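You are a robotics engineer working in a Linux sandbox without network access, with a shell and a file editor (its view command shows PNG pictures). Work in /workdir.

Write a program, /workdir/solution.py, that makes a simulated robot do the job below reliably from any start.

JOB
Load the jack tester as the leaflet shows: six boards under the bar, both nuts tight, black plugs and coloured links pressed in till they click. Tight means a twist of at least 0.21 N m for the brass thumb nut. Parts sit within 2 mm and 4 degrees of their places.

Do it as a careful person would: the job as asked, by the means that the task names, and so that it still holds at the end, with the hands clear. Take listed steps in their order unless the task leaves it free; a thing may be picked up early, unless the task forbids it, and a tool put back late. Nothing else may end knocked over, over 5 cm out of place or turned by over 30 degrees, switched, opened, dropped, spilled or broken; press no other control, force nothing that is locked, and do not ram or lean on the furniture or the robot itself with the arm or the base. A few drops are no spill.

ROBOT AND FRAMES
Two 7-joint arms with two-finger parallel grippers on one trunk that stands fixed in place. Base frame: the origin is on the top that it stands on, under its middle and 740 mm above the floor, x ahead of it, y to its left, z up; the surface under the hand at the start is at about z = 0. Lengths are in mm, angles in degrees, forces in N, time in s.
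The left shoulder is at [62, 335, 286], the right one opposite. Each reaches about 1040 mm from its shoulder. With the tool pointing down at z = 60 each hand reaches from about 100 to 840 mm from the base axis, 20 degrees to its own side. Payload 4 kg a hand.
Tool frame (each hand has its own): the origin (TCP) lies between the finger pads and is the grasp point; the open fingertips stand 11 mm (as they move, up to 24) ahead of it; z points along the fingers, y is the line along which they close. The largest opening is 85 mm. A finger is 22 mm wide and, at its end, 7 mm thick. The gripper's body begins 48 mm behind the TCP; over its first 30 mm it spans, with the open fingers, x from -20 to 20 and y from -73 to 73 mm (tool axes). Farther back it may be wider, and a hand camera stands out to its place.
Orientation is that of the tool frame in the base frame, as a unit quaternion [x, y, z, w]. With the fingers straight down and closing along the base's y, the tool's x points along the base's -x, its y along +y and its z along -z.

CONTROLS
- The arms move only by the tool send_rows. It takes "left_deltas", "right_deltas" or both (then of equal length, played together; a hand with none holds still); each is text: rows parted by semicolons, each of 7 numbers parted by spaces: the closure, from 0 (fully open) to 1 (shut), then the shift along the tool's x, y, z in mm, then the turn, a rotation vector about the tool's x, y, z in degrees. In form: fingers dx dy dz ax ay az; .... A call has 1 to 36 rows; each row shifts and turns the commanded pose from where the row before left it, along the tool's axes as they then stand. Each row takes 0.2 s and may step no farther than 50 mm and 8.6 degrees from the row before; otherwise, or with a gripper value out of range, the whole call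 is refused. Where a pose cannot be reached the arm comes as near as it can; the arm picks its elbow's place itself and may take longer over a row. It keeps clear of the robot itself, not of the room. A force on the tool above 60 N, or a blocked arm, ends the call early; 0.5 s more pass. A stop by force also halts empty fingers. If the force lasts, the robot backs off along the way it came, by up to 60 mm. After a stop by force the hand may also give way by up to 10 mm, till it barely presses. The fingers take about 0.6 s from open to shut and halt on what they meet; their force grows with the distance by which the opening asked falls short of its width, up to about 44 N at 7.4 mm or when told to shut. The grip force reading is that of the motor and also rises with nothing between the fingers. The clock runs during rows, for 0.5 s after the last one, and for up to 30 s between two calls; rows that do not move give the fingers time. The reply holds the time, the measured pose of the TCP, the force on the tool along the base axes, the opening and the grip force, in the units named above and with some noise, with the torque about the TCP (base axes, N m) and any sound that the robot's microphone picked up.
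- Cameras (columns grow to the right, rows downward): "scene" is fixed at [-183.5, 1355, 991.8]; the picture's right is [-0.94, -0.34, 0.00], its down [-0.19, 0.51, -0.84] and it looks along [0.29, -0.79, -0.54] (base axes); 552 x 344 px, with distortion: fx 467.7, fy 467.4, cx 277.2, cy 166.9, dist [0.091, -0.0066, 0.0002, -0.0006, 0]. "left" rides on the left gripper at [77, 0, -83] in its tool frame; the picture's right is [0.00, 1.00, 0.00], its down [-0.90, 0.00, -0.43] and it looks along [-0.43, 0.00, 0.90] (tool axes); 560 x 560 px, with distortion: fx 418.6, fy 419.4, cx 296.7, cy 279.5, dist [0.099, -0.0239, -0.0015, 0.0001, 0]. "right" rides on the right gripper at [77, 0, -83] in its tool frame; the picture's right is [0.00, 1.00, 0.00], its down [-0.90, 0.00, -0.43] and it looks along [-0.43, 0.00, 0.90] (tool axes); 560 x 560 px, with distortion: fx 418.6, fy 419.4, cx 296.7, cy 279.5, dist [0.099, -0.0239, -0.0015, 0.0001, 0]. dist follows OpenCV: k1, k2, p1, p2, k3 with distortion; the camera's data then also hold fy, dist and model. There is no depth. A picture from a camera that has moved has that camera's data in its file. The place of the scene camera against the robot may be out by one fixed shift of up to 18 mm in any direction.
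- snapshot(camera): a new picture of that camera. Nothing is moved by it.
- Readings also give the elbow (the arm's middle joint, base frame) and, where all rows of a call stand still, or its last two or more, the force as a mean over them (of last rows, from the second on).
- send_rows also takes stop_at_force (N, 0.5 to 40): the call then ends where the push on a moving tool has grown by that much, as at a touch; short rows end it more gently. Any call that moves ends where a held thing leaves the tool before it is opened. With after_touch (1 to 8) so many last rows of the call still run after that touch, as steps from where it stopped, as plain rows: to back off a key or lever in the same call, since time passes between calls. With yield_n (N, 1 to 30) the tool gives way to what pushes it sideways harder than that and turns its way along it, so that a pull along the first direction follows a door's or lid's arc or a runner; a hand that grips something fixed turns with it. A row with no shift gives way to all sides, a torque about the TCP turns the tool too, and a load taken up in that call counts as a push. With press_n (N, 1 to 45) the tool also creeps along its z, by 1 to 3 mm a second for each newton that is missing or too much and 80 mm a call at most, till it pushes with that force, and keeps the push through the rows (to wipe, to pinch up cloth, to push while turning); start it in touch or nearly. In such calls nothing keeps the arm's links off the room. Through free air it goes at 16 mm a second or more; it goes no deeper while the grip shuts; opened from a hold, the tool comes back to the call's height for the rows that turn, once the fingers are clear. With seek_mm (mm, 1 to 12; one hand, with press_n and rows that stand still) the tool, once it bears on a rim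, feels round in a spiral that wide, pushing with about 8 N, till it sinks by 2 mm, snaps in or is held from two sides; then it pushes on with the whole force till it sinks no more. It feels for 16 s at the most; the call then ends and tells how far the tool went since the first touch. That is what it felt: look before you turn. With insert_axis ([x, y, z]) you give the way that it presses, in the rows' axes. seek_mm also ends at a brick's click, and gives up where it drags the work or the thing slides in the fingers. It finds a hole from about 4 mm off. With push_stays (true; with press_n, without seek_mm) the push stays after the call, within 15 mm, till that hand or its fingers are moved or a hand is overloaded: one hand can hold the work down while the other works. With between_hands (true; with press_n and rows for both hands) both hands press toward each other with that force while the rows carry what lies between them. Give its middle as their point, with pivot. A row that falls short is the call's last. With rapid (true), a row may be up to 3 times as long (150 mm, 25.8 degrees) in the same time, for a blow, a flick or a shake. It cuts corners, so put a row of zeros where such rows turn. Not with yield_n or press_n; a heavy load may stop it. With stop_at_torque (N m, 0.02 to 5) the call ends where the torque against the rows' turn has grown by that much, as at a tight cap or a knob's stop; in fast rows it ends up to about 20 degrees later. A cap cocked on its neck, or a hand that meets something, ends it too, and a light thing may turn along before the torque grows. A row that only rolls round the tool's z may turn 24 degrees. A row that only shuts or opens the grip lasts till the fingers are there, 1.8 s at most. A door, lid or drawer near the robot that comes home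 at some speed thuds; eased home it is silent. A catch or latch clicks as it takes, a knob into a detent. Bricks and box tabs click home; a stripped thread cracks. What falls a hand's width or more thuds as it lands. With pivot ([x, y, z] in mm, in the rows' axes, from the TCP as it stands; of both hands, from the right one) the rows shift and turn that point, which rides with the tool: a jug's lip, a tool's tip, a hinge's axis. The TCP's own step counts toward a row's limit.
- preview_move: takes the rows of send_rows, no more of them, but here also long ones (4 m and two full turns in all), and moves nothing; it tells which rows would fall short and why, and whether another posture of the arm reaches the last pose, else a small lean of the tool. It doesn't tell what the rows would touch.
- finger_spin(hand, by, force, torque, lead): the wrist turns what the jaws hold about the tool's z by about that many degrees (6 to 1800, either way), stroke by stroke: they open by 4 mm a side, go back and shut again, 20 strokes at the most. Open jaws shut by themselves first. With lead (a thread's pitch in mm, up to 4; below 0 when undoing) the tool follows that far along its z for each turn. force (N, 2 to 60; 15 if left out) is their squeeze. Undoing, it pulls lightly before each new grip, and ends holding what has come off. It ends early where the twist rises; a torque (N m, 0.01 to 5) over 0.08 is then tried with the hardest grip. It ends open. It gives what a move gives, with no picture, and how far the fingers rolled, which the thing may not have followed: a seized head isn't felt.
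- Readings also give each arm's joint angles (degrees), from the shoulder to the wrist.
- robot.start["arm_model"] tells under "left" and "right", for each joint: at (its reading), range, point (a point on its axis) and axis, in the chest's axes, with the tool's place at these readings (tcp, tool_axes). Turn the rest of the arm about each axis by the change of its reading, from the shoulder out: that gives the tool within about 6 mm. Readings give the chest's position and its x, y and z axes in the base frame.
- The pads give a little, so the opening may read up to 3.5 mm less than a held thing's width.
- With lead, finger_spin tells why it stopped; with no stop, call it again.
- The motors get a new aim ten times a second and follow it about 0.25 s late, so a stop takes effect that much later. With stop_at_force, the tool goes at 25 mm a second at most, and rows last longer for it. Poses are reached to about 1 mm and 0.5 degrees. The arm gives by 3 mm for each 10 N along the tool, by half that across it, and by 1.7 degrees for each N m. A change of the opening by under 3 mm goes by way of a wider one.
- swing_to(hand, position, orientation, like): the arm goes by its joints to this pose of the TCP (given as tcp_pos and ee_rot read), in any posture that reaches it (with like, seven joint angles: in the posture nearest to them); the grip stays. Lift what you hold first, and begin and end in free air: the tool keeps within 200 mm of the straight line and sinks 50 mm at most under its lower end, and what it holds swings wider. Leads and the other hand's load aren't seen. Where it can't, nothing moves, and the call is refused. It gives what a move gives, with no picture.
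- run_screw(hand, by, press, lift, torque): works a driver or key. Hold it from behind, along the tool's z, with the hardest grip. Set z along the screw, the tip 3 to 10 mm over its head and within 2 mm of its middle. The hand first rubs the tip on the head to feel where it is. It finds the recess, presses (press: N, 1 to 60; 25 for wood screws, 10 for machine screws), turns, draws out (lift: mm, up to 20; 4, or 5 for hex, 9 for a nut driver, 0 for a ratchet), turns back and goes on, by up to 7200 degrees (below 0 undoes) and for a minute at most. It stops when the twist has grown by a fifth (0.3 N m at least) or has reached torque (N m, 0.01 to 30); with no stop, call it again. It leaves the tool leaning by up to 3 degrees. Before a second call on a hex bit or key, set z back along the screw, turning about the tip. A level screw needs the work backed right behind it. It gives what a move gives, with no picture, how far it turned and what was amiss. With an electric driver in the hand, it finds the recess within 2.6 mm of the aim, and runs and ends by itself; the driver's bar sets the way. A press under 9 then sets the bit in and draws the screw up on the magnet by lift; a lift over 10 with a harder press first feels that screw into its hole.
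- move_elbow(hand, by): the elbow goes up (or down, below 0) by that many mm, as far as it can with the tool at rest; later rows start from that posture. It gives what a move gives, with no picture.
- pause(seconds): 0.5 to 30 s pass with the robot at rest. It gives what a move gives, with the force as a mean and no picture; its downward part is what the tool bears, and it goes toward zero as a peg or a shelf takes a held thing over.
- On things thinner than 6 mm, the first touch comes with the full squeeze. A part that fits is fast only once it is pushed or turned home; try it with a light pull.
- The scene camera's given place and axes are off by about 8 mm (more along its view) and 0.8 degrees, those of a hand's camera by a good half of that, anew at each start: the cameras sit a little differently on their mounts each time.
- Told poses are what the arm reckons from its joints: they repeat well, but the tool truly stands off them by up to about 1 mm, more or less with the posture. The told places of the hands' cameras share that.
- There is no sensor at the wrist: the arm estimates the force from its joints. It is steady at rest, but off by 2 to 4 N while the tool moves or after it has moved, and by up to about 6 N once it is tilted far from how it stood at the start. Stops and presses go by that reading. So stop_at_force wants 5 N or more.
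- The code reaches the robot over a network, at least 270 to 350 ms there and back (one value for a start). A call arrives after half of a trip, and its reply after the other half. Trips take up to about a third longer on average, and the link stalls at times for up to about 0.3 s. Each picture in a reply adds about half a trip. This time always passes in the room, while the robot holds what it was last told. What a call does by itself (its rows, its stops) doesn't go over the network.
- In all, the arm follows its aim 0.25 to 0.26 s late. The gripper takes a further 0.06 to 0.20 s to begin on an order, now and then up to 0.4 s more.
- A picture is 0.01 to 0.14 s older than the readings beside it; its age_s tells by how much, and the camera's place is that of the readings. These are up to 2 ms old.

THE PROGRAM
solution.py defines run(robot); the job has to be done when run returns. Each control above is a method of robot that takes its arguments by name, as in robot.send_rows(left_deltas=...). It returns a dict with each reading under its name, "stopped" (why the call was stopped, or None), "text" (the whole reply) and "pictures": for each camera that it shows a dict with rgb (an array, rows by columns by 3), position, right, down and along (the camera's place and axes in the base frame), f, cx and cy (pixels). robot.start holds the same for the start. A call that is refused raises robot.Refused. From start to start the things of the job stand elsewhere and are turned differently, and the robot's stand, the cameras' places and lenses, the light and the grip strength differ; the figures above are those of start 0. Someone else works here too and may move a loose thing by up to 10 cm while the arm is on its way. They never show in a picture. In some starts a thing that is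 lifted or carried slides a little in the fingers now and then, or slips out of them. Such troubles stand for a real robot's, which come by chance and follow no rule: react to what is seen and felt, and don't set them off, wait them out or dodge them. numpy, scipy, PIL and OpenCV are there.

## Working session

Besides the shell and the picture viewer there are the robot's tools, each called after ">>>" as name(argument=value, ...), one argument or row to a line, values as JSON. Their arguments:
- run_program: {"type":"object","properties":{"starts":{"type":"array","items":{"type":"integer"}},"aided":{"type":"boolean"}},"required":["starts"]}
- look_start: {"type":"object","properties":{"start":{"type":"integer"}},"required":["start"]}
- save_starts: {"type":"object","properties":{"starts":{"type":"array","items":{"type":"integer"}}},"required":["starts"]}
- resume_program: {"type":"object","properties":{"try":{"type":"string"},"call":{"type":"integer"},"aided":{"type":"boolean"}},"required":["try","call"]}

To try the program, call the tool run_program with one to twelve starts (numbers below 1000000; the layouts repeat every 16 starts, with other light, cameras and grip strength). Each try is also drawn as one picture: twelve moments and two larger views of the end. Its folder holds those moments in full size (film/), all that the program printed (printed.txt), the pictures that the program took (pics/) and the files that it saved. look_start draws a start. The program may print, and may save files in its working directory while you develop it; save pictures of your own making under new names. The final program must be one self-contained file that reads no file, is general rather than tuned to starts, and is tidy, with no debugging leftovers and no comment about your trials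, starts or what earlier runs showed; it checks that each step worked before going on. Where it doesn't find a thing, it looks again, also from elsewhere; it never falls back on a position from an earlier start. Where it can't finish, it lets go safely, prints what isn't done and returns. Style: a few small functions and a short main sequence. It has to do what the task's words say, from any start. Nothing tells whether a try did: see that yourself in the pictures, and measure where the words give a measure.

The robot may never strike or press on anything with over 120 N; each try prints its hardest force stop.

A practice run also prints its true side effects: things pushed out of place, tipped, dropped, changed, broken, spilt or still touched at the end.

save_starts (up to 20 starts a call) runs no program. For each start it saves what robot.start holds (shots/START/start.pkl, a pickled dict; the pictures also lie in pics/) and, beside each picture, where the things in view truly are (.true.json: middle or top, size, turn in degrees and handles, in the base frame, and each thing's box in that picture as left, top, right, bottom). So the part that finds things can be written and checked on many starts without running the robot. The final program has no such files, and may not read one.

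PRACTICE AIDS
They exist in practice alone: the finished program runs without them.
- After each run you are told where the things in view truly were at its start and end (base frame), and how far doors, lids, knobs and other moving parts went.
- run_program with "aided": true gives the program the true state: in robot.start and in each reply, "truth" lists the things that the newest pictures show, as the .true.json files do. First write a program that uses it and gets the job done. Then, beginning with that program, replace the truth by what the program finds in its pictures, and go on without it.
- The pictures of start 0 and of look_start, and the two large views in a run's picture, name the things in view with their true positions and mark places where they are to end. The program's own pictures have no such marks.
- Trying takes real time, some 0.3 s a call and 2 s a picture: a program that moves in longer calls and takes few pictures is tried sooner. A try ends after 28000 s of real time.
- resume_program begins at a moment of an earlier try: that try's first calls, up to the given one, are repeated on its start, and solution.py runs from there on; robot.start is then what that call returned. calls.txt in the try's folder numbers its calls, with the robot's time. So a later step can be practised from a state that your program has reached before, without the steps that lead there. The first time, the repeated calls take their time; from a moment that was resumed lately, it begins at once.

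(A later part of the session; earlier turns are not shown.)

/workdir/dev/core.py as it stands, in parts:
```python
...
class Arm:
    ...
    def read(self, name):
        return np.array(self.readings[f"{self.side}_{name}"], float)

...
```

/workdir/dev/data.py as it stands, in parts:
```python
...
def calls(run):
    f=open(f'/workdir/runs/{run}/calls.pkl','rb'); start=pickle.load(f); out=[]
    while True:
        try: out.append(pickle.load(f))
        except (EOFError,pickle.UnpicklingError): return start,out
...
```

>>> run_program(
  starts=[150,151,152,153,154,155,156,157,158,159,160,161],
)

```text
start 150: the program ran to its end; ended at 2713 s after 1065 calls; force stops 0; side effects: none; picture: runs/024_start150/film.png
truly, at the start (base frame, mm): jack board middle [386.0, 369.0, 9.0], turned -6.0 degrees; jack board middle [303.0, 253.0, 15.0], turned -47.0 degrees; jack board middle [295.0, 356.0, 9.0], turned 29.0 degrees; jack board middle [86.0, 205.0, 9.0], turned 25.0 degrees; jack board middle [480.0, 223.0, 9.0], turned 153.0 degrees; jack board middle [473.0, 294.0, 9.0], turned 141.0 degrees; clamp bar middle [455.0, -5.0, 21.0], turned -90.0 degrees; brass thumb nut middle [205.0, -119.0, 8.0], turned -37.0 degrees; brass thumb nut middle [175.0, -316.0, 8.0], turned 176.0 degrees; black test plug middle [362.0, -336.0, 7.0], turned 96.0 degrees; black test plug middle [399.0, -134.0, 7.0], turned 167.0 degrees; red link plug middle [441.0, -246.0, 7.0], turned -150.0 degrees; yellow link plug middle [502.0, -20.0, 20.0], turned 35.0 degrees; blue link plug middle [376.0, -186.0, 19.0], turned -31.0 degrees; leaflet middle [629.0, -5.0, 133.0], turned -90.0 degrees; long black pawl middle [319.0, -388.0, 19.0], turned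 -50.0 degrees
truly, at the end (base frame, mm): jack board middle [289.0, -25.0, 45.0], turned -90.0 degrees; jack board middle [289.0, 95.0, 45.0], turned -90.0 degrees; jack board middle [289.0, -65.0, 45.0], turned -90.0 degrees; jack board middle [289.0, -105.0, 45.0], turned -90.0 degrees; jack board middle [289.0, 55.0, 45.0], turned -90.0 degrees; jack board middle [289.0, 15.0, 45.0], turned -90.0 degrees; clamp bar middle [298.0, -5.0, 50.0], turned -90.0 degrees; brass thumb nut middle [297.0, 137.0, 62.0], turned -37.0 degrees; brass thumb nut middle [297.0, -147.0, 62.0], turned 145.0 degrees; black test plug middle [297.0, -65.0, 62.0], turned -147.0 degrees; black test plug middle [297.0, 15.0, 62.0], turned -145.0 degrees; black test plug middle [297.0, -25.0, 62.0], turned 50.0 degrees; black test plug middle [298.0, -105.0, 62.0], turned 146.0 degrees; red link plug middle [360.0, 85.0, 43.0], turned -90.0 degrees; yellow link plug middle [360.0, -5.0, 43.0], turned 90.0 degrees; blue link plug middle [360.0, -95.0, 43.0], turned -90.0 degrees
Trying again: the board is not seen in its place.
Trying again: there is no room to grip the plug.
Trying again: there is no room to grip the plug.
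Trying again: there is no room to grip the plug.
Trying again: there is no room to grip the plug.
Trying again: there is no room to grip the plug.
Trying again: the fingers did not get the red link.
The tester is loaded.

start 151: the program ran to its end; ended at 2258 s after 895 calls; force stops 0; side effects: none; picture: runs/024_start151/film.png
truly, at the start (base frame, mm): jack board middle [376.0, 328.0, 13.0], turned -174.0 degrees; jack board middle [137.0, 103.0, 9.0], turned 173.0 degrees; jack board middle [152.0, 257.0, 9.0], turned 75.0 degrees; jack board middle [478.0, 269.0, 9.0], turned -160.0 degrees; jack board middle [408.0, 146.0, 9.0], turned -171.0 degrees; jack board middle [272.0, 203.0, 15.0], turned -143.0 degrees; clamp bar middle [455.0, -5.0, 21.0], turned -90.0 degrees; brass thumb nut middle [210.0, -202.0, 11.0], turned 175.0 degrees; brass thumb nut middle [180.0, -336.0, 8.0], turned 38.0 degrees; black test plug middle [496.0, -71.0, 7.0], turned 148.0 degrees; black test plug middle [131.0, -99.0, 7.0], turned -97.0 degrees; black test plug middle [500.0, -298.0, 7.0], turned -50.0 degrees; black test plug middle [383.0, -185.0, 7.0], turned -117.0 degrees; black test plug middle [161.0, 30.0, 7.0], turned -109.0 degrees; black test plug middle [121.0, -231.0, 7.0], turned 111.0 degrees; red link plug middle [266.0, -356.0, 20.0], turned 117.0 degrees
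truly, at the end (base frame, mm): jack board middle [289.0, -25.0, 45.0], turned -90.0 degrees; jack board middle [289.0, 15.0, 45.0], turned -90.0 degrees; jack board middle [289.0, -105.0, 45.0], turned -90.0 degrees; jack board middle [289.0, 55.0, 45.0], turned -90.0 degrees; jack board middle [289.0, -65.0, 45.0], turned -90.0 degrees; jack board middle [289.0, 95.0, 45.0], turned -90.0 degrees; clamp bar middle [297.0, -5.0, 50.0], turned -90.0 degrees; brass thumb nut middle [297.0, 137.0, 62.0], turned -75.0 degrees; brass thumb nut middle [297.0, -147.0, 62.0], turned 43.0 degrees; black test plug middle [297.0, -65.0, 62.0], turned -55.0 degrees; black test plug middle [297.0, -25.0, 62.0], turned 115.0 degrees; black test plug middle [297.0, 55.0, 62.0], turned -154.0 degrees; black test plug middle [297.0, -105.0, 62.0], turned -12.0 degrees; black test plug middle [297.0, 15.0, 62.0], turned -108.0 degrees; black test plug middle [297.0, 95.0, 62.0], turned 158.0 degrees; red link plug middle [360.0, 85.0, 43.0], turned -90.0 degrees
The tester is loaded.

start 152: the program ran to its end; ended at 2201 s after 838 calls; force stops 0; side effects: none; picture: runs/024_start152/film.png
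truly, at the start (base frame, mm): jack board middle [211.0, -21.0, 9.0], turned 61.0 degrees; jack board middle [327.0, 144.0, 15.0], turned 179.0 degrees; jack board middle [242.0, 229.0, 13.0], turned 55.0 degrees; jack board middle [53.0, 172.0, 9.0], turned 63.0 degrees; jack board middle [123.0, 17.0, 9.0], turned 155.0 degrees; jack board middle [475.0, 151.0, 9.0], turned 24.0 degrees; clamp bar middle [455.0, -105.0, 21.0], turned -90.0 degrees; brass thumb nut middle [434.0, -411.0, 8.0], turned 61.0 degrees; brass thumb nut middle [202.0, -407.0, 8.0], turned 165.0 degrees; black test plug middle [215.0, -183.0, 7.0], turned -88.0 degrees; black test plug middle [161.0, -356.0, 7.0], turned -117.0 degrees; black test plug middle [517.0, -391.0, 7.0], turned 3.0 degrees; black test plug middle [348.0, -440.0, 7.0], turned 69.0 degrees; black test plug middle [279.0, -457.0, 7.0], turned -107.0 degrees; red link plug middle [444.0, -307.0, 7.0], turned -42.0 degrees; yellow link plug middle [210.0, -489.0, 20.0], turned 34.0 degrees
truly, at the end (base frame, mm): jack board middle [289.0, -45.0, 45.0], turned -90.0 degrees; jack board middle [289.0, -5.0, 45.0], turned -90.0 degrees; jack board middle [289.0, -205.0, 45.0], turned -90.0 degrees; jack board middle [289.0, -165.0, 45.0], turned -90.0 degrees; jack board middle [289.0, -85.0, 45.0], turned -90.0 degrees; jack board middle [289.0, -125.0, 45.0], turned -90.0 degrees; clamp bar middle [297.0, -104.0, 50.0], turned -90.0 degrees; brass thumb nut middle [297.0, 37.0, 62.0], turned 136.0 degrees; brass thumb nut middle [297.0, -247.0, 62.0], turned -114.0 degrees; black test plug middle [297.0, -45.0, 62.0], turned -81.0 degrees; black test plug middle [297.0, -85.0, 62.0], turned 95.0 degrees;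 black test plug middle [297.0, -5.0, 62.0], turned -137.0 degrees; black test plug middle [297.0, -125.0, 62.0], turned 23.0 degrees; black test plug middle [297.0, -205.0, 62.0], turned -72.0 degrees; black test plug middle [297.0, -165.0, 62.0], turned -99.0 degrees; red link plug middle [360.0, -15.0, 43.0], turned -90.0 degrees
The tester is loaded.

start 153: the program ran to its end; ended at 2105 s after 799 calls; force stops 0; side effects: none; picture: runs/024_start153/film.png
truly, at the start (base frame, mm): jack board middle [292.0, 206.0, 15.0], turned 66.0 degrees; jack board middle [190.0, 293.0, 9.0], turned -65.0 degrees; jack board middle [165.0, -90.0, 9.0], turned 100.0 degrees; jack board middle [100.0, 37.0, 9.0], turned 57.0 degrees; jack board middle [116.0, 167.0, 9.0], turned -179.0 degrees; jack board middle [386.0, 223.0, 14.0], turned -150.0 degrees; clamp bar middle [463.0, 110.0, 15.0], turned 94.0 degrees; brass thumb nut middle [195.0, -143.0, 8.0], turned -85.0 degrees; brass thumb nut middle [456.0, -195.0, 13.0], turned -107.0 degrees; black test plug middle [376.0, -286.0, 18.0], turned 107.0 degrees; black test plug middle [540.0, -365.0, 7.0], turned -11.0 degrees; black test plug middle [584.0, -398.0, 7.0], turned 10.0 degrees; black test plug middle [479.0, -426.0, 7.0], turned 82.0 degrees; red link plug middle [151.0, -231.0, 20.0], turned -55.0 degrees; yellow link plug middle [198.0, -347.0, 7.0], turned 146.0 degrees; blue link plug middle [451.0, -283.0, 20.0], turned 82.0 degrees
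truly, at the end (base frame, mm): jack board middle [290.0, -205.0, 45.0], turned -90.0 degrees; jack board middle [289.0, -165.0, 45.0], turned -90.0 degrees; jack board middle [289.0, -45.0, 45.0], turned -90.0 degrees; jack board middle [289.0, -84.0, 45.0], turned -90.0 degrees; jack board middle [289.0, -125.0, 45.0], turned -90.0 degrees; jack board middle [289.0, -4.0, 45.0], turned -90.0 degrees; clamp bar middle [297.0, -105.0, 50.0], turned 90.0 degrees; brass thumb nut middle [297.0, -247.0, 62.0], turned -99.0 degrees; brass thumb nut middle [297.0, 37.0, 62.0], turned -132.0 degrees; black test plug middle [297.0, -205.0, 62.0], turned 17.0 degrees; black test plug middle [297.0, -45.0, 62.0], turned -111.0 degrees; black test plug middle [297.0, -4.0, 62.0], turned -151.0 degrees; black test plug middle [297.0, -165.0, 62.0], turned -157.0 degrees; black test plug middle [297.0, -125.0, 62.0], turned 87.0 degrees; black test plug middle [297.0, -84.0, 62.0], turned -144.0 degrees; red link plug middle [360.0, -15.0, 43.0], turned 90.0 degrees
The tester is loaded.

start 154: the program ran to its end; ended at 2099 s after 807 calls; force stops 0; side effects: none; picture: runs/024_start154/film.png
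truly, at the start (base frame, mm): jack board middle [412.0, 406.0, 9.0], turned -52.0 degrees; jack board middle [228.0, 347.0, 9.0], turned -102.0 degrees; jack board middle [187.0, 23.0, 9.0], turned 130.0 degrees; jack board middle [68.0, 85.0, 9.0], turned -139.0 degrees; jack board middle [511.0, 234.0, 9.0], turned -81.0 degrees; jack board middle [168.0, 108.0, 9.0], turned -19.0 degrees; clamp bar middle [455.0, -5.0, 21.0], turned -90.0 degrees; brass thumb nut middle [434.0, -357.0, 8.0], turned 34.0 degrees; brass thumb nut middle [295.0, -238.0, 25.0], turned -82.0 degrees; black test plug middle [255.0, -348.0, 6.0], turned -179.0 degrees; black test plug middle [186.0, -79.0, 7.0], turned -75.0 degrees; black test plug middle [354.0, -362.0, 6.0], turned 95.0 degrees; black test plug middle [185.0, -138.0, 7.0], turned 98.0 degrees; black test plug middle [348.0, -186.0, 18.0], turned 137.0 degrees; black test plug middle [217.0, -282.0, 24.0], turned 175.0 degrees; red link plug middle [163.0, -291.0, 20.0], turned -48.0 degrees
truly, at the end (base frame, mm): jack board middle [289.0, 95.0, 45.0], turned -90.0 degrees; jack board middle [289.0, -105.0, 45.0], turned -89.0 degrees; jack board middle [289.0, 55.0, 45.0], turned -91.0 degrees; jack board middle [289.0, -65.0, 45.0], turned -90.0 degrees; jack board middle [289.0, 15.0, 45.0], turned -91.0 degrees; jack board middle [289.0, -25.0, 45.0], turned -90.0 degrees; clamp bar middle [298.0, -5.0, 50.0], turned -90.0 degrees; brass thumb nut middle [297.0, -147.0, 62.0], turned 61.0 degrees; brass thumb nut middle [297.0, 137.0, 62.0], turned -66.0 degrees; black test plug middle [297.0, -25.0, 62.0], turned -17.0 degrees; black test plug middle [297.0, 55.0, 62.0], turned 166.0 degrees; black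 test plug middle [297.0, -105.0, 62.0], turned -118.0 degrees; black test plug middle [297.0, 15.0, 62.0], turned 112.0 degrees; black test plug middle [297.0, -65.0, 62.0], turned 108.0 degrees; black test plug middle [297.0, 95.0, 62.0], turned 170.0 degrees; red link plug middle [360.0, 85.0, 43.0], turned -90.0 degrees
Trying again: the plug slipped out of the fingers.
The tester is loaded.

start 155: the program ran to its end; ended at 2501 s after 932 calls; force stops 0; side effects: none; picture: runs/024_start155/film.png
truly, at the start (base frame, mm): jack board middle [401.0, 620.0, 14.0], turned -72.0 degrees; jack board middle [329.0, 486.0, 14.0], turned -92.0 degrees; jack board middle [325.0, 697.0, 9.0], turned 152.0 degrees; jack board middle [182.0, 363.0, 9.0], turned 140.0 degrees; clamp bar middle [485.0, 133.0, 7.0], turned -89.0 degrees; brass thumb nut middle [442.0, -60.0, 8.0], turned -80.0 degrees; brass thumb nut middle [175.0, -16.0, 8.0], turned -135.0 degrees; black test plug middle [225.0, 189.0, 7.0], turned -159.0 degrees; black test plug middle [260.0, -3.0, 25.0], turned 80.0 degrees; black test plug middle [278.0, 115.0, 7.0], turned 112.0 degrees; black test plug middle [104.0, 13.0, 7.0], turned 15.0 degrees; black test plug middle [442.0, 126.0, 6.0], turned 51.0 degrees; black test plug middle [414.0, 258.0, 8.0], turned 56.0 degrees; red link plug middle [194.0, 61.0, 7.0], turned 108.0 degrees; yellow link plug middle [155.0, 191.0, 20.0], turned -140.0 degrees; blue link plug middle [55.0, 82.0, 20.0], turned -75.0 degrees
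truly, at the end (base frame, mm): jack board middle [289.0, 315.0, 45.0], turned -90.0 degrees; jack board middle [289.0, 275.0, 45.0], turned -90.0 degrees; jack board middle [289.0, 395.0, 45.0], turned -90.0 degrees; jack board middle [289.0, 235.0, 45.0], turned -90.0 degrees; jack board middle [289.0, 355.0, 45.0], turned -90.0 degrees; jack board middle [289.0, 195.0, 45.0], turned -90.0 degrees; clamp bar middle [298.0, 295.0, 50.0], turned -90.0 degrees; brass thumb nut middle [297.0, 437.0, 62.0], turned -32.0 degrees; brass thumb nut middle [297.0, 153.0, 62.0], turned -117.0 degrees; black test plug middle [297.0, 196.0, 62.0], turned 75.0 degrees; black test plug middle [297.0, 395.0, 62.0], turned 168.0 degrees; black test plug middle [297.0, 235.0, 62.0], turned -124.0 degrees; black test plug middle [297.0, 315.0, 62.0], turned -150.0 degrees; black test plug middle [297.0, 275.0, 62.0], turned 122.0 degrees; black test plug middle [297.0, 355.0, 62.0], turned 143.0 degrees; red link plug middle [360.0, 385.0, 43.0], turned 90.0 degrees
The tester is loaded.

start 156: the program ran to its end; ended at 2347 s after 877 calls; force stops 0; side effects: none; picture: runs/024_start156/film.png
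truly, at the start (base frame, mm): jack board middle [225.0, 93.0, 15.0], turned 105.0 degrees; jack board middle [122.0, 58.0, 9.0], turned 33.0 degrees; jack board middle [25.0, -142.0, 9.0], turned -145.0 degrees; jack board middle [134.0, -56.0, 9.0], turned 33.0 degrees; jack board middle [439.0, 66.0, 9.0], turned -152.0 degrees; clamp bar middle [405.0, -155.0, 21.0], turned -90.0 degrees; brass thumb nut middle [149.0, -375.0, 8.0], turned -106.0 degrees; brass thumb nut middle [447.0, -114.0, 8.0], turned 13.0 degrees; black test plug middle [402.0, -404.0, 7.0], turned 137.0 degrees; black test plug middle [143.0, -142.0, 7.0], turned 139.0 degrees; black test plug middle [437.0, -474.0, 7.0], turned -6.0 degrees; black test plug middle [443.0, -155.0, 7.0], turned -170.0 degrees; black test plug middle [-21.0, -316.0, 7.0], turned -148.0 degrees; black test plug middle [92.0, -530.0, 7.0], turned -19.0 degrees; red link plug middle [415.0, -351.0, 20.0], turned -53.0 degrees; blue link plug middle [315.0, -497.0, 20.0], turned 111.0 degrees
truly, at the end (base frame, mm): jack board middle [239.0, -55.0, 45.0], turned -90.0 degrees; jack board middle [239.0, -255.0, 45.0], turned -90.0 degrees; jack board middle [239.0, -95.0, 45.0], turned -90.0 degrees; jack board middle [239.0, -175.0, 45.0], turned -90.0 degrees; jack board middle [239.0, -215.0, 45.0], turned -90.0 degrees; jack board middle [239.0, -135.0, 45.0], turned -91.0 degrees; clamp bar middle [247.0, -154.0, 50.0], turned -90.0 degrees; brass thumb nut middle [247.0, -297.0, 62.0], turned -27.0 degrees; brass thumb nut middle [247.0, -13.0, 62.0], turned -23.0 degrees; black test plug middle [247.0, -175.0, 62.0], turned -152.0 degrees; black test plug middle [247.0, -135.0, 62.0], turned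 -41.0 degrees; black test plug middle [247.0, -55.0, 62.0], turned -131.0 degrees; black test plug middle [247.0, -214.0, 62.0], turned -154.0 degrees; black test plug middle [247.0, -255.0, 62.0], turned 36.0 degrees; black test plug middle [247.0, -95.0, 62.0], turned -128.0 degrees; red link plug middle [310.0, -65.0, 43.0], turned -90.0 degrees
Trying again: no plug is where one was expected.
The tester is loaded.

start 157: the program ran to its end; ended at 2303 s after 895 calls; force stops 0; side effects: none; picture: runs/024_start157/film.png
truly, at the start (base frame, mm): jack board middle [84.0, 667.0, 9.0], turned -149.0 degrees; jack board middle [361.0, 681.0, 15.0], turned -113.0 degrees; jack board middle [222.0, 547.0, 9.0], turned 179.0 degrees; jack board middle [325.0, 815.0, 9.0], turned -117.0 degrees; jack board middle [262.0, 724.0, 14.0], turned 50.0 degrees; jack board middle [416.0, 786.0, 9.0], turned -34.0 degrees; clamp bar middle [455.0, 395.0, 21.0], turned -90.0 degrees; brass thumb nut middle [280.0, 215.0, 14.0], turned -180.0 degrees; brass thumb nut middle [191.0, 120.0, 8.0], turned -56.0 degrees; black test plug middle [509.0, 72.0, 7.0], turned 75.0 degrees; black test plug middle [373.0, 213.0, 14.0], turned 69.0 degrees; black test plug middle [111.0, 166.0, 7.0], turned -44.0 degrees; black test plug middle [616.0, 194.0, 7.0], turned -167.0 degrees; black test plug middle [230.0, 18.0, 18.0], turned 25.0 degrees; black test plug middle [565.0, 128.0, 7.0], turned -18.0 degrees; red link plug middle [362.0, 50.0, 20.0], turned -116.0 degrees
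truly, at the end (base frame, mm): jack board middle [289.0, 376.0, 45.0], turned -90.0 degrees; jack board middle [289.0, 456.0, 45.0], turned -90.0 degrees; jack board middle [289.0, 335.0, 45.0], turned -90.0 degrees; jack board middle [289.0, 415.0, 45.0], turned -90.0 degrees; jack board middle [289.0, 295.0, 45.0], turned -90.0 degrees; jack board middle [289.0, 495.0, 45.0], turned -91.0 degrees; clamp bar middle [298.0, 395.0, 50.0], turned -90.0 degrees; brass thumb nut middle [297.0, 537.0, 62.0], turned 138.0 degrees; brass thumb nut middle [297.0, 253.0, 62.0], turned -86.0 degrees; black test plug middle [297.0, 415.0, 62.0], turned -150.0 degrees; black test plug middle [297.0, 495.0, 62.0], turned 73.0 degrees; black test plug middle [297.0, 376.0, 62.0], turned -125.0 degrees; black test plug middle [297.0, 335.0, 62.0], turned -149.0 degrees; black test plug middle [297.0, 295.0, 62.0], turned -157.0 degrees; black test plug middle [297.0, 456.0, 62.0], turned -173.0 degrees; red link plug middle [360.0, 485.0, 43.0], turned -90.0 degrees
Trying again: the fingers did not get the nut.
Trying again: no nut is where one was expected.
Trying again: the plug slipped out of the fingers.
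The tester is loaded.

start 158: the program ran to its end; ended at 2846 s after 1125 calls; force stops 0; side effects: none; picture: runs/024_start158/film.png
truly, at the start (base frame, mm): jack board middle [172.0, 901.0, 9.0], turned 77.0 degrees; jack board middle [127.0, 660.0, 9.0], turned -70.0 degrees; jack board middle [438.0, 887.0, 9.0], turned -175.0 degrees; jack board middle [141.0, 725.0, 9.0], turned 116.0 degrees; jack board middle [464.0, 734.0, 9.0], turned -1.0 degrees; jack board middle [295.0, 750.0, 15.0], turned -14.0 degrees; clamp bar middle [455.0, 495.0, 21.0], turned -90.0 degrees; brass thumb nut middle [209.0, 219.0, 11.0], turned -16.0 degrees; brass thumb nut middle [267.0, 159.0, 8.0], turned -113.0 degrees; black test plug middle [165.0, 559.0, 7.0], turned 84.0 degrees; black test plug middle [462.0, 251.0, 7.0], turned -62.0 degrees; black test plug middle [382.0, 318.0, 7.0], turned 97.0 degrees; black test plug middle [443.0, 122.0, 7.0], turned -63.0 degrees; black test plug middle [320.0, 197.0, 25.0], turned -100.0 degrees; red link plug middle [105.0, 439.0, 20.0], turned -158.0 degrees; yellow link plug middle [128.0, 251.0, 20.0], turned -103.0 degrees
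truly, at the end (base frame, mm): jack board middle [289.0, 395.0, 45.0], turned -90.0 degrees; jack board middle [289.0, 555.0, 45.0], turned -90.0 degrees; jack board middle [289.0, 435.0, 45.0], turned -90.0 degrees; jack board middle [289.0, 515.0, 45.0], turned -90.0 degrees; jack board middle [289.0, 595.0, 45.0], turned -90.0 degrees; jack board middle [289.0, 475.0, 45.0], turned -90.0 degrees; clamp bar middle [298.0, 495.0, 50.0], turned -90.0 degrees; brass thumb nut middle [297.0, 637.0, 62.0], turned 42.0 degrees; brass thumb nut middle [539.0, 207.0, 8.0], turned 30.0 degrees; black test plug middle [165.0, 559.0, 7.0], turned 84.0 degrees; black test plug middle [461.0, 252.0, 6.0], turned -63.0 degrees; black test plug middle [443.0, 122.0, 7.0], turned -63.0 degrees; black test plug middle [320.0, 197.0, 25.0], turned -100.0 degrees; red link plug middle [105.0, 439.0, 20.0], turned -158.0 degrees; yellow link plug middle [128.0, 251.0, 20.0], turned -103.0 degrees; blue link plug middle [404.0, 488.0, 20.0], turned 63.0 degrees
Trying again: the fingers did not get the board.
Trying again: the nut did not come tight.
Trying again: no nut is where one was expected.
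Trying again: the fingers did not get the nut.
Trying again: the fingers did not get the nut.
Trying again: the fingers did not get the nut.
Trying again: the nut did not come tight.
Trying again: no nut is where one was expected.
Trying again: the nut did not come tight.
Trying again: no nut is where one was expected.
Trying again: the fingers did not get the nut.
Trying again: no nut is where one was expected.
Trying again: there is no way to put the nut down.
Trying again: the nut did not come tight.
Trying again: no nut is where one was expected.
Trying again: no nut is where one was expected.
Trying again: the nut did not come tight.
Trying again: no nut is where one was expected.
Trying again: the fingers did not get the nut.
Trying again: the fingers did not get the nut.
Not done, because there were too many setbacks: nut, plug, plug, plug, plug, plug, plug, blue link, yellow link, red link

start 159: the program ran to its end; ended at 2372 s after 913 calls; force stops 0; side effects: none; picture: runs/024_start159/film.png
truly, at the start (base frame, mm): jack board middle [164.0, 431.0, 9.0], turned -41.0 degrees; jack board middle [286.0, 291.0, 15.0], turned 17.0 degrees; jack board middle [86.0, 242.0, 9.0], turned -113.0 degrees; jack board middle [377.0, 296.0, 15.0], turned 15.0 degrees; jack board middle [284.0, 358.0, 15.0], turned 26.0 degrees; jack board middle [456.0, 319.0, 9.0], turned 30.0 degrees; clamp bar middle [455.0, 95.0, 21.0], turned -90.0 degrees; brass thumb nut middle [432.0, -198.0, 11.0], turned -82.0 degrees; brass thumb nut middle [241.0, -250.0, 8.0], turned -117.0 degrees; black test plug middle [443.0, -100.0, 7.0], turned -109.0 degrees; black test plug middle [122.0, -253.0, 7.0], turned 97.0 degrees; black test plug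 middle [124.0, 13.0, 7.0], turned -77.0 degrees; black test plug middle [190.0, 140.0, 7.0], turned -23.0 degrees; black test plug middle [199.0, -171.0, 7.0], turned -16.0 degrees; black test plug middle [190.0, 20.0, 7.0], turned -5.0 degrees; red link plug middle [126.0, -172.0, 20.0], turned 150.0 degrees
truly, at the end (base frame, mm): jack board middle [289.0, -5.0, 45.0], turned -90.0 degrees; jack board middle [289.0, 115.0, 45.0], turned -91.0 degrees; jack board middle [289.0, 155.0, 45.0], turned -90.0 degrees; jack board middle [289.0, 75.0, 45.0], turned -90.0 degrees; jack board middle [289.0, 35.0, 45.0], turned -90.0 degrees; jack board middle [289.0, 195.0, 45.0], turned -90.0 degrees; clamp bar middle [297.0, 94.0, 50.0], turned -90.0 degrees; brass thumb nut middle [297.0, 237.0, 62.0], turned 139.0 degrees; brass thumb nut middle [297.0, -47.0, 62.0], turned -124.0 degrees; black test plug middle [297.0, 75.0, 62.0], turned -112.0 degrees; black test plug middle [297.0, 155.0, 62.0], turned -171.0 degrees; black test plug middle [297.0, 35.0, 62.0], turned -144.0 degrees; black test plug middle [297.0, 195.0, 62.0], turned 172.0 degrees; black test plug middle [297.0, -5.0, 62.0], turned -93.0 degrees; black test plug middle [297.0, 115.0, 62.0], turned 162.0 degrees; red link plug middle [360.0, 185.0, 43.0], turned -90.0 degrees
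Trying again: the fingers did not get the board.
Trying again: no plug is where one was expected.
Trying again: no plug is where one was expected.
The tester is loaded.

start 160: the program ran to its end; ended at 2680 s after 949 calls; force stops 0; side effects: none; picture: runs/024_start160/film.png
truly, at the start (base frame, mm): jack board middle [370.0, 186.0, 15.0], turned -15.0 degrees; jack board middle [272.0, 264.0, 15.0], turned -79.0 degrees; jack board middle [171.0, -56.0, 9.0], turned -70.0 degrees; jack board middle [409.0, 327.0, 13.0], turned -152.0 degrees; jack board middle [280.0, 386.0, 9.0], turned 135.0 degrees; clamp bar middle [486.0, -59.0, 8.0], turned -87.0 degrees; brass thumb nut middle [487.0, -295.0, 8.0], turned 119.0 degrees; brass thumb nut middle [206.0, -203.0, 14.0], turned 72.0 degrees; black test plug middle [91.0, -166.0, 7.0], turned 153.0 degrees; black test plug middle [445.0, -303.0, 6.0], turned 90.0 degrees; black test plug middle [480.0, -245.0, 7.0], turned -110.0 degrees; black test plug middle [218.0, -107.0, 7.0], turned 100.0 degrees; black test plug middle [413.0, -54.0, 7.0], turned 167.0 degrees; red link plug middle [179.0, -379.0, 20.0], turned 61.0 degrees; yellow link plug middle [116.0, -251.0, 20.0], turned -9.0 degrees; blue link plug middle [406.0, -141.0, 20.0], turned 110.0 degrees
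truly, at the end (base frame, mm): jack board middle [289.0, 15.0, 45.0], turned -90.0 degrees; jack board middle [289.0, 56.0, 45.0], turned -90.0 degrees; jack board middle [289.0, -105.0, 45.0], turned -89.0 degrees; jack board middle [289.0, 96.0, 45.0], turned -90.0 degrees; jack board middle [289.0, -25.0, 45.0], turned -89.0 degrees; jack board middle [289.0, -65.0, 45.0], turned -90.0 degrees; clamp bar middle [297.0, -4.0, 50.0], turned 90.0 degrees; brass thumb nut middle [297.0, 137.0, 62.0], turned 163.0 degrees; brass thumb nut middle [297.0, -147.0, 62.0], turned -174.0 degrees; black test plug middle [297.0, -65.0, 62.0], turned 92.0 degrees; black test plug middle [297.0, 56.0, 62.0], turned -139.0 degrees; black test plug middle [297.0, 15.0, 62.0], turned -146.0 degrees; black test plug middle [297.0, 96.0, 62.0], turned -136.0 degrees; black test plug middle [297.0, -25.0, 62.0], turned 129.0 degrees; black test plug middle [297.0, -105.0, 62.0], turned -66.0 degrees; red link plug middle [360.0, 85.0, 43.0], turned 90.0 degrees
Trying again: the bar slipped out of the fingers.
Trying again: no bar is where one was expected.
The tester is loaded.

start 161: the program ran to its end; ended at 2147 s after 819 calls; force stops 0; side effects: none; picture: runs/024_start161/film.png
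truly, at the start (base frame, mm): jack board middle [473.0, 268.0, 9.0], turned -154.0 degrees; jack board middle [258.0, 270.0, 15.0], turned 169.0 degrees; jack board middle [431.0, 386.0, 9.0], turned 109.0 degrees; jack board middle [172.0, 105.0, 9.0], turned 166.0 degrees; jack board middle [71.0, 153.0, 9.0], turned -20.0 degrees; jack board middle [479.0, 200.0, 9.0], turned 3.0 degrees; clamp bar middle [455.0, -5.0, 21.0], turned -90.0 degrees; brass thumb nut middle [168.0, -131.0, 8.0], turned 55.0 degrees; brass thumb nut middle [183.0, -330.0, 8.0], turned 147.0 degrees; black test plug middle [494.0, -79.0, 8.0], turned -93.0 degrees; black test plug middle [152.0, -6.0, 7.0], turned -111.0 degrees; black test plug middle [210.0, -192.0, 7.0], turned -105.0 degrees; black test plug middle [449.0, -277.0, 6.0], turned 1.0 degrees; black test plug middle [480.0, -239.0, 7.0], turned -73.0 degrees; black test plug middle [439.0, -192.0, 7.0], turned -122.0 degrees; red link plug middle [100.0, -253.0, 20.0], turned -134.0 degrees
truly, at the end (base frame, mm): jack board middle [289.0, 15.0, 45.0], turned -90.0 degrees; jack board middle [289.0, -105.0, 45.0], turned -90.0 degrees; jack board middle [289.0, -65.0, 45.0], turned -90.0 degrees; jack board middle [289.0, 55.0, 45.0], turned -90.0 degrees; jack board middle [289.0, 96.0, 45.0], turned -90.0 degrees; jack board middle [289.0, -25.0, 45.0], turned -90.0 degrees; clamp bar middle [297.0, -5.0, 50.0], turned -90.0 degrees; brass thumb nut middle [297.0, 137.0, 62.0], turned 73.0 degrees; brass thumb nut middle [297.0, -147.0, 62.0], turned -88.0 degrees; black test plug middle [297.0, 96.0, 62.0], turned -123.0 degrees; black test plug middle [297.0, -65.0, 62.0], turned -124.0 degrees; black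 test plug middle [297.0, 55.0, 62.0], turned 154.0 degrees; black test plug middle [297.0, 16.0, 62.0], turned 57.0 degrees; black test plug middle [297.0, -25.0, 62.0], turned -66.0 degrees; black test plug middle [297.0, -105.0, 62.0], turned 90.0 degrees; red link plug middle [360.0, 85.0, 43.0], turned -90.0 degrees
The tester is loaded.
```

```bash
cd /workdir; ls runs/024_start158; head -c 600 runs/024_start158/calls.txt; echo; grep -n "finger_spin" runs/024_start158/calls.txt | cut -c1-250
```

```text
calls.txt
film
film.png
pics
printed.txt
solution.py
1 2.5 s swing_to
2 2.8 s snapshot
3 5.9 s swing_to
4 6.2 s snapshot
5 10.5 s swing_to
6 14.4 s swing_to
7 17.6 s swing_to
8 17.9 s snapshot
9 22.1 s swing_to
10 22.4 s snapshot
11 27.0 s swing_to
12 30.8 s swing_to
13 35.0 s swing_to
14 39.1 s swing_to
15 41.3 s swing_to
16 41.7 s snapshot
17 48.2 s swing_to
18 48.6 s snapshot
19 52.1 s swing_to
20 52.5 s snapshot
21 56.7 s swing_to
22 57.1 s snapshot
23 59.6 s swing_to
24 59.9 s snapshot
25 62.3 s swing_to
26 62.7 s snapshot
27 65.7 s swing_to
28 66.0 s snapshot
29 68.9 s swing_to
30 69.3 s snapshot
31 71.6 s swing_to
32 71.9 s snapshot
33 74
370:370 821.9 s finger_spin
454:454 1035.1 s finger_spin
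460:460 1089.4 s finger_spin
465:465 1151.5 s finger_spin
471:471 1200.7 s finger_spin
606:606 1530.0 s finger_spin
690:690 1746.1 s finger_spin
832:832 2152.7 s finger_spin
958:958 2457.3 s finger_spin
```

```bash
cd /workdir; sed -n 425,480p runs/024_start158/calls.txt | tr '\n' ';'; echo; sed -n '600,608p;686,692p' runs/024_start158/calls.txt | tr '\n' ';'; echo; cat dev/crop.py; ls runs/024_start158/pics | grep png | tr '\n' ' ' | cut -c1-300; ls runs/024_start158/pics | wc -l
```

```text
425 943.9 s send_rows;426 945.4 s send_rows;427 945.7 s snapshot;428 950.9 s swing_to;429 951.2 s snapshot;430 953.8 s send_rows;431 955.3 s send_rows;432 957.1 s send_rows;433 958.5 s send_rows;434 959.9 s send_rows;435 961.4 s send_rows;436 962.8 s send_rows;437 966.0 s send_rows;438 967.4 s send_rows;439 969.6 s send_rows;440 971.3 s send_rows;441 974.8 s swing_to;442 975.1 s snapshot;443 976.9 s send_rows;444 981.1 s swing_to;445 981.5 s snapshot;446 984.7 s send_rows;447 988.8 s swing_to;448 990.4 s send_rows;449 991.9 s send_rows;450 993.3 s send_rows;451 994.6 s send_rows;452 996.1 s send_rows;453 998.0 s send_rows;454 1035.1 s finger_spin;455 1036.5 s send_rows;456 1037.9 s send_rows;457 1039.3 s send_rows;458 1040.7 s send_rows;459 1042.1 s send_rows;460 1089.4 s finger_spin;461 1090.9 s send_rows;462 1092.3 s send_rows;463 1093.8 s send_rows;464 1095.2 s send_rows;465 1151.5 s finger_spin;466 1152.9 s send_rows;467 1154.3 s send_rows;468 1155.8 s send_rows;469 1157.3 s send_rows;470 1158.8 s send_rows;471 1200.7 s finger_spin;472 1202.1 s send_rows;473 1204.1 s send_rows;474 1205.5 s send_rows;475 1205.8 s snapshot;476 1206.3 s snapshot;477 1208.5 s send_rows;478 1211.3 s swing_to;479 1214.1 s swing_to;480 1214.4 s snapshot;
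600 1498.5 s send_rows;601 1499.9 s send_rows;602 1501.4 s send_rows;603 1502.8 s send_rows;604 1504.2 s send_rows;605 1506.7 s send_rows;606 1530.0 s finger_spin;607 1531.3 s send_rows;608 1533.3 s send_rows;686 1717.2 s send_rows;687 1718.6 s send_rows;688 1720.0 s send_rows;689 1722.0 s send_rows;690 1746.1 s finger_spin;691 1747.3 s send_rows;692 1749.3 s send_rows;
"""crop.py run x y z half [first last] [max]: crops round a place from a run's pictures -> view/a.jpg"""
import sys,glob,json,os,re,cv2,numpy as np
run=sys.argv[1]; P=np.array(list(map(float,sys.argv[2:5]))); half=float(sys.argv[5])
a,b=(int(sys.argv[6]),int(sys.argv[7])) if len(sys.argv)>7 else (0,10**6); mx=int(sys.argv[8]) if len(sys.argv)>8 else 18
far=float(os.environ.get('FAR',260)); S=int(os.environ.get('S',200))
ims=[]
for f in sorted(glob.glob(f'/workdir/runs/{run}/pics/*.json'),key=lambda f:int(os.path.basename(f).split('_')[0])):
    n=int(os.path.basename(f).split('_')[0])
    if not a<=n<=b or 'true' in f: continue
    c=json.load(open(f)); d=P-np.array(c['position']); z=d@np.array(c['along'])
    if z<30 or z>far: continue
    u=c['f']*(d@np.array(c['right']))/z+c['cx']; v=c['f']*(d@np.array(c['down']))/z+c['cy']
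    if not(100<u<480 and 80<v<420): continue
    r=half*c['f']/z; M=np.array([[S/2/r,0,S/2-u*S/2/r],[0,S/2/r,S/2-v*S/2/r]])
    im=cv2.warpAffine(cv2.imread(f[:-5]+'.png'),M,(S,S),flags=cv2.INTER_CUBIC)
    im=np.uint8(255*(im/255.)**0.75)
    cv2.putText(im,os.path.basename(f)[:-5],(3,14),0,0.45,(0,255,255),1); ims.append(im)
print(len(ims))
if len(ims)>mx: ims=[ims[int(i)] for i in np.linspace(0,len(ims)-1,mx)]
cols=min(len(ims),1200//S)
while len(ims)%cols: ims.append(ims[0]*0)
cv2.imwrite('/workdir/view/a.jpg',np.vstack([np.hstack(ims[i:i+cols]) for i in range(0,len(ims),cols)]))
000_left.png 000_right.png 000_scene.png 002_right.png 005_left.png 010_left.png 013_left.png 021_right.png 024_right.png 026_right.png 029_right.png 031_right.png 034_left.png 036_right.png 039_left.png 041_left.png 044_left.png 046_left.png 049_left.png 051_left.png 069_left.png 071_left.png 089_l
412
```

```bash
cd /workdir; python3 - <<'E'
import re
s=open('dev/crop.py').read()
s=s.replace("""for f in sorted(glob.glob(f'/workdir/runs/{run}/pics/*.json'),key=lambda f:int(os.path.basename(f).split('_')[0])):
    n=int(os.path.basename(f).split('_')[0])
""","""snaps=[int(l.split()[0]) for l in open(f'/workdir/runs/{run}/calls.txt') if 'snapshot' in l]
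fs=[f for f in sorted(glob.glob(f'/workdir/runs/{run}/pics/*.json'),key=lambda f:int(os.path.basename(f).split('_')[0])) if 'true' not in f][3:]
print(len(fs),len(snaps))
for f,n in zip(fs,snaps):
""").replace("os.path.basename(f)[:-5],(3,14)","f'c{n} '+os.path.basename(f)[:-5],(3,14)")
open('dev/crop.py','w').write(s)
E
S=240 FAR=400 python3 dev/crop.py 024_start158 297 353 75 45 400 760 25
```

```text
203 203
16
```

View /workdir/view/a.jpg

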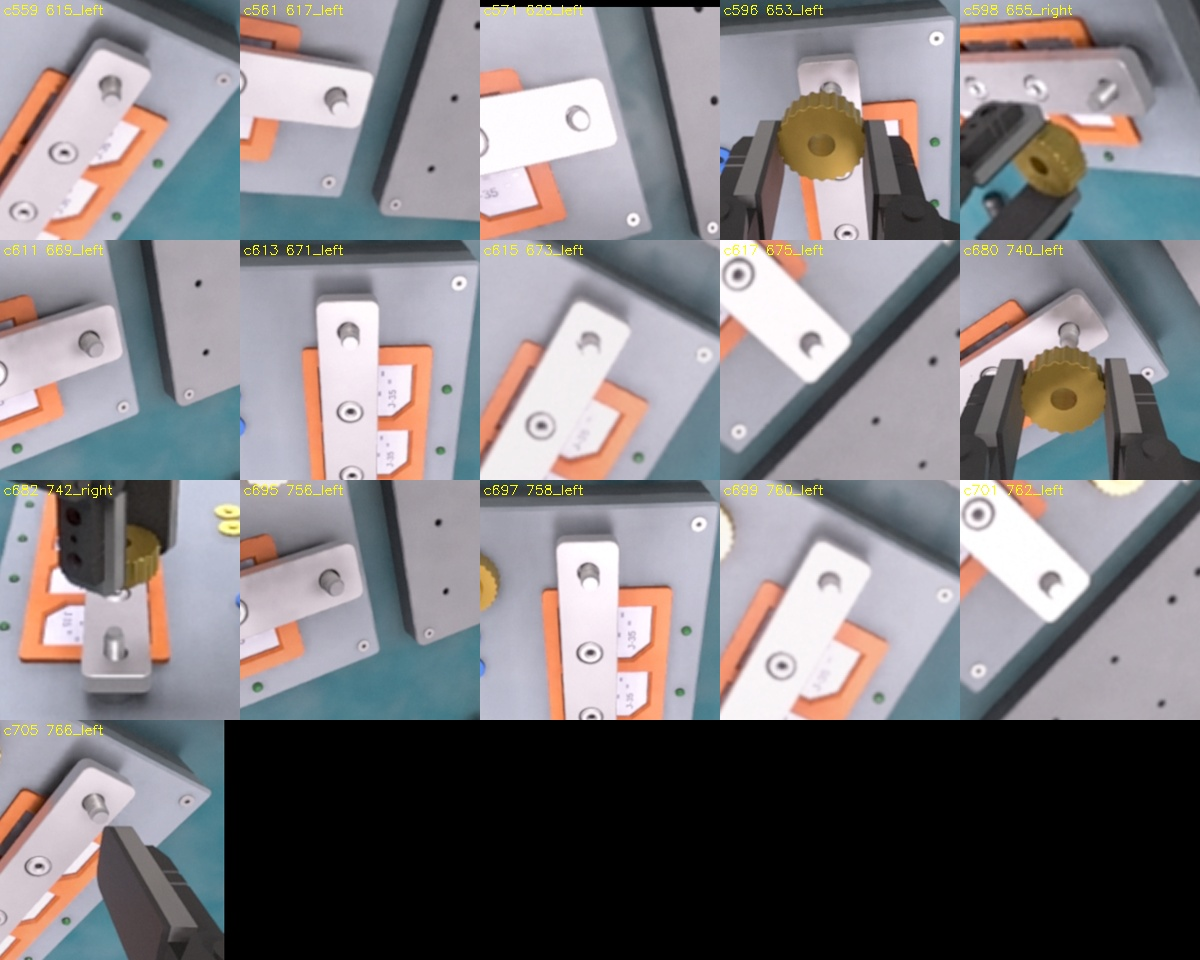

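```bash
cd /workdir; sed -n 350,375p runs/024_start158/calls.txt | tr '\n' ';'; cat > solution.py <<'E'
def show(tag, r):
    print(tag, ' | '.join(l for l in r['text'].split('\n') if not l.startswith(('right_', 'chest', 'truth', 'left_elbow'))))
    print('   ', [(t['name'], t['centre'], t.get('tilt')) for t in r.get('truth') or [] if 'nut' in t['name'] or 'bar' in t['name']])
def run(robot):
    show('start', robot.start)
    print(robot.start.get('right_tcp_pos'))
    show('snap', robot.snapshot(camera='left'))
    show('pause', robot.pause(seconds=1))
    r = robot.finger_spin(hand='left', by=600, force=20, torque=0.29, lead=1.25)
    show('spin', r); print(r['stopped'])
    show('snap', robot.snapshot(camera='left'))
E
grep -h -B2 -A1 "^[0-9]* [^ ]* finge" runs/023_start126/trace.txt | cut -c1-420 | head -24
```

```text
350 755.2 s send_rows;351 756.7 s send_rows;352 758.1 s send_rows;353 759.6 s send_rows;354 761.0 s send_rows;355 764.0 s send_rows;356 765.2 s send_rows;357 767.4 s send_rows;358 769.1 s send_rows;359 770.7 s send_rows;360 774.2 s swing_to;361 777.8 s swing_to;362 778.1 s snapshot;363 782.2 s swing_to;364 786.2 s swing_to;365 786.6 s snapshot;366 789.9 s send_rows;367 794.1 s swing_to;368 795.7 s send_rows;369 797.7 s send_rows;370 821.9 s finger_spin;371 823.3 s send_rows;372 825.3 s send_rows;373 826.9 s send_rows;374 829.4 s swing_to;375 829.7 s snapshot;295 [715+1.5] send_ l n=13 {'stop_at_force': 6} t=680.0 p=[297.3,636.6,89.6] F=[0.4,1.1,0.9] gap=28.1/41.8 q=[-51,29,2,115,-1,36,41] stopped in row 7 (left hand): the force on the tool changed by as much as was asked; the commanded pose now lies on the row's line,as far along as the tool got
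      # lower -> [ 0.   0.1  7.7 -0.1 -0.   0.3]
296 [716+27.4] finge l {'by': 600,'force': 20,'torque': 0.29,'lead': 1.25} t=726.8 p=[297.1,636.4,87.4] F=[0.0,0.1,0.2] gap=41.8/0.1 q=[-66,31,-20,114,17,38,84] fingers rolled: 600.0 | strokes: 5
297 [744+1.2] send_ l n=3  t=728.3 p=[297.4,636.4,82.1] F=[0.0,0.6,-0.1] gap=41.8/0.1 q=[-66,32,-19,115,17,36,84] 
298 [745+29.8] finge l {'by': 600,'force': 20,'torque': 0.29,'lead': 1.25} t=775.0 p=[297.0,636.7,81.3] F=[0.4,-0.2,0.6] gap=41.0/0.0 q=[-77,35,-35,115,32,40,129] fingers rolled: 600.0 | strokes: 5
299 [775+1.1] send_ l n=3  t=776.5 p=[297.0,636.0,81.4] F=[0.3,-0.5,0.9] gap=41.0/0.1 q=[-77,35,-35,115,32,40,130] 
--
302 [777+0.7] send_ l n=3  t=781.0 p=[298.1,637.1,81.9] F=[0.6,-0.4,0.6] gap=41.0/0.0 q=[-77,35,-36,115,32,40,130] 
303 [778+0.8] send_ l n=3  t=782.5 p=[297.1,635.8,82.0] F=[0.6,0.1,0.8] gap=41.0/0.0 q=[-78,36,-36,114,32,40,130] 
304 [779+43.8] finge l {'by': 600,'force': 20,'torque': 0.29,'lead': 1.25} t=829.1 p=[296.9,636.6,80.6] F=[-0.1,-0.1,0.6] gap=41.0/0.0 q=[-87,42,-53,114,48,48,175] fingers rolled: 600.0 | strokes: 4
305 [823+1.4] send_ l n=3  t=830.5 p=[297.0,636.5,81.4] F=[-1.0,-0.6,0.7] gap=41.0/0.1 q=[-88,43,-53,114,47,48,176] 
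--
308 [826+0.7] send_ l n=3  t=835.0 p=[297.7,636.8,82.0] F=[1.1,1.4,2.4] gap=41.0/0.0 q=[-90,46,-58,114,51,51,172] 
309 [826+0.7] send_ l n=3  t=836.4 p=[297.2,636.4,82.2] F=[-1.0,0.4,1.1] gap=41.0/0.1 q=[-91,46,-60,114,52,52,171] 
310 [827+53.5] finge l {'by': 600,'force': 20,'torque': 0.29,'lead': 1.25} t=885.2 p=[296.4,636.4,81.9] F=[0.9,-0.1,0.7] gap=41.8/0.0 q=[-60,31,-11,115,11,35,45] fingers rolled: 373.0 | strokes: 5 | stopped: the twist at the wrist rose to the torque asked for
311 [881+1.1] send_ l n=1  t=886.5 p=[296.4,636.4,81.9] F=[0.9,0.0,0.3] gap=49.7/0.1 q=[-60,31,-11,115,11,35,45] 
--
373 [972+1.6] send_ l n=13 {'stop_at_force': 6} t=1025.5 p=[296.5,352.8,90.2] F=[-0.2,0.5,1.3] gap=28.1/41.8 q=[-3,16,3,141,-2,23,123] stopped in row 6 (left hand): the force on the tool changed by as much as was asked; the commanded pose now lies on the row's line,as far along as the tool got
      # lower -> [-0.1  0.6  7.8 -0.1  0.1 -0.1]
374 [974+34.8] finge l {'by': 600,'force': 20,'torque': 0.29,'lead': 1.25} t=1074.4 p=[296.0,353.1,88.7] F=[-0.5,0.0,1.1] gap=41.8/0.1 q=[-56,38,-73,140,58,44,113] fingers rolled: 600.0 | strokes: 5
375 [1009+1.5] send_ l n=3  t=1075.9 p=[296.5,352.8,82.6] F=[-0.5,0.5,0.5] gap=41.8/0.0 q=[-56,39,-71,140,60,44,112] 
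376 [1010+0.9] send_ l n=3  t=1077.4 p=[296.5,352.8,82.6] F=[0.8,0.7,0.7] gap=41.8/0.0 q=[-56,39,-71,140,60,43,111] 
377 [1011+30.6] finge l {'by': 600,'force': 20,'torque': 0.29,'lead': 1.25} t=1124.5 p=[296.4,353.2,80.7] F=[-0.4,0.3,1.8] gap=41.8/0.1 q=[-58,50,-82,140,66,55,163] fingers rolled: 600.0 | strokes: 4
378 [1042+1.3] send_ l n=3  t=1126.5 p=[296.7,352.8,83.3] F=[0.8,0.0,1.2] gap=42.8/0.1 q=[-58,49,-82,140,65,55,163] 
```

>>> resume_program(
  try="024_start158",
  call=369,
  aided=true,
)

```text
start 158: the program ran to its end; ended at 824 s after 4 calls; force stops 0; side effects: none; picture: runs/025_start158/film.png
truly, at the start (base frame, mm): jack board middle [172.0, 901.0, 9.0], turned 77.0 degrees; jack board middle [127.0, 660.0, 9.0], turned -70.0 degrees; jack board middle [438.0, 887.0, 9.0], turned -175.0 degrees; jack board middle [141.0, 725.0, 9.0], turned 116.0 degrees; jack board middle [464.0, 734.0, 9.0], turned -1.0 degrees; jack board middle [295.0, 750.0, 15.0], turned -14.0 degrees; clamp bar middle [455.0, 495.0, 21.0], turned -90.0 degrees; brass thumb nut middle [209.0, 219.0, 11.0], turned -16.0 degrees; brass thumb nut middle [267.0, 159.0, 8.0], turned -113.0 degrees; black test plug middle [165.0, 559.0, 7.0], turned 84.0 degrees; black test plug middle [462.0, 251.0, 7.0], turned -62.0 degrees; black test plug middle [382.0, 318.0, 7.0], turned 97.0 degrees; black test plug middle [443.0, 122.0, 7.0], turned -63.0 degrees; black test plug middle [320.0, 197.0, 25.0], turned -100.0 degrees; red link plug middle [105.0, 439.0, 20.0], turned -158.0 degrees; yellow link plug middle [128.0, 251.0, 20.0], turned -103.0 degrees
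truly, at the end (base frame, mm): jack board middle [289.0, 395.0, 45.0], turned -90.0 degrees; jack board middle [289.0, 555.0, 45.0], turned -90.0 degrees; jack board middle [289.0, 435.0, 45.0], turned -90.0 degrees; jack board middle [289.0, 515.0, 45.0], turned -90.0 degrees; jack board middle [289.0, 595.0, 45.0], turned -90.0 degrees; jack board middle [289.0, 475.0, 45.0], turned -90.0 degrees; clamp bar middle [298.0, 495.0, 50.0], turned -90.0 degrees; brass thumb nut middle [363.0, 595.0, 49.0], turned 98.0 degrees; brass thumb nut middle [267.0, 159.0, 8.0], turned -113.0 degrees; black test plug middle [165.0, 559.0, 7.0], turned 84.0 degrees; black test plug middle [443.0, 122.0, 7.0], turned -63.0 degrees; black test plug middle [320.0, 197.0, 25.0], turned -100.0 degrees; red link plug middle [105.0, 439.0, 20.0], turned -158.0 degrees; yellow link plug middle [128.0, 251.0, 20.0], turned -103.0 degrees; blue link plug middle [404.0, 488.0, 20.0], turned 63.0 degrees; leaflet middle [629.0, -185.0, 133.0], turned -90.0 degrees
start time: 797.7 | left_tcp_pos: [293.9, 637.0, 92.8] | left_ee_rot: [0.586, 0.81, -0.001, 0.001] | left_force: [0.0, 1.6, 0.2] | left_torque: [-0.33, 0.02, -0.07] | left_finger_gap: 27.9 | left_grasp_force: 28.1 | left_joint angles: [-52.5, 28.4, 0.7, 115.4, -0.6, 36.3, -54.6] | left joints allow a turn about the tool's z of: [300.0, -180.0] | stopped in row 6 (left hand): the force on the tool changed by as much as was asked; the commanded pose now lies on the row's line, as far along as the tool got
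    [('clamp bar', [298.0, 495.0, 50.0], 0), ('brass thumb nut', [297.0, 630.0, 72.0], 0), ('brass thumb nut', [267.0, 159.0, 8.0], 0)]
[643.9, -252.1, 326.4]
snap taken
    [('clamp bar', [298.0, 495.0, 50.0], 0), ('brass thumb nut', [297.0, 630.0, 72.0], 0), ('brass thumb nut', [267.0, 159.0, 8.0], 0)]
pause time: 800.1 | left_tcp_pos: [293.9, 637.0, 92.8] | left_ee_rot: [0.586, 0.81, 0.0, 0.0] | left_force: [0.1, 1.6, 0.1] | left_mean force: [0.05, 1.59, 0.04] | left_torque: [-0.31, 0.01, -0.05] | left_finger_gap: 27.9 | left_grasp_force: 27.6 | left_joint angles: [-52.5, 28.4, 0.7, 115.4, -0.6, 36.2, -54.6]
    [('clamp bar', [298.0, 495.0, 50.0], 0), ('brass thumb nut', [297.0, 630.0, 72.0], 0), ('brass thumb nut', [267.0, 159.0, 8.0], 0)]
spin time: 823.9 | left_tcp_pos: [293.1, 637.3, 89.6] | left_ee_rot: [0.997, 0.073, -0.002, 0.001] | left_force: [-0.3, -2.2, 0.3] | left_mean force: [-0.33, -2.1, -0.15] | left_torque: [0.29, 0.04, -0.09] | left_finger_gap: 0.0 | left_grasp_force: 21.4 | left_joint angles: [-67.5, 30.7, -20.0, 114.9, 16.8, 37.3, 28.2] | fingers rolled: 280.0 | strokes: 2 | stopped: the grip shut on nothing
    [('clamp bar', [298.0, 495.0, 50.0], 0), ('brass thumb nut', [363.0, 595.0, 49.0], 54), ('brass thumb nut', [267.0, 159.0, 8.0], 0)]
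the grip shut on nothing
snap taken
    [('clamp bar', [298.0, 495.0, 50.0], 0), ('brass thumb nut', [363.0, 595.0, 49.0], 54), ('brass thumb nut', [267.0, 159.0, 8.0], 0)]
```

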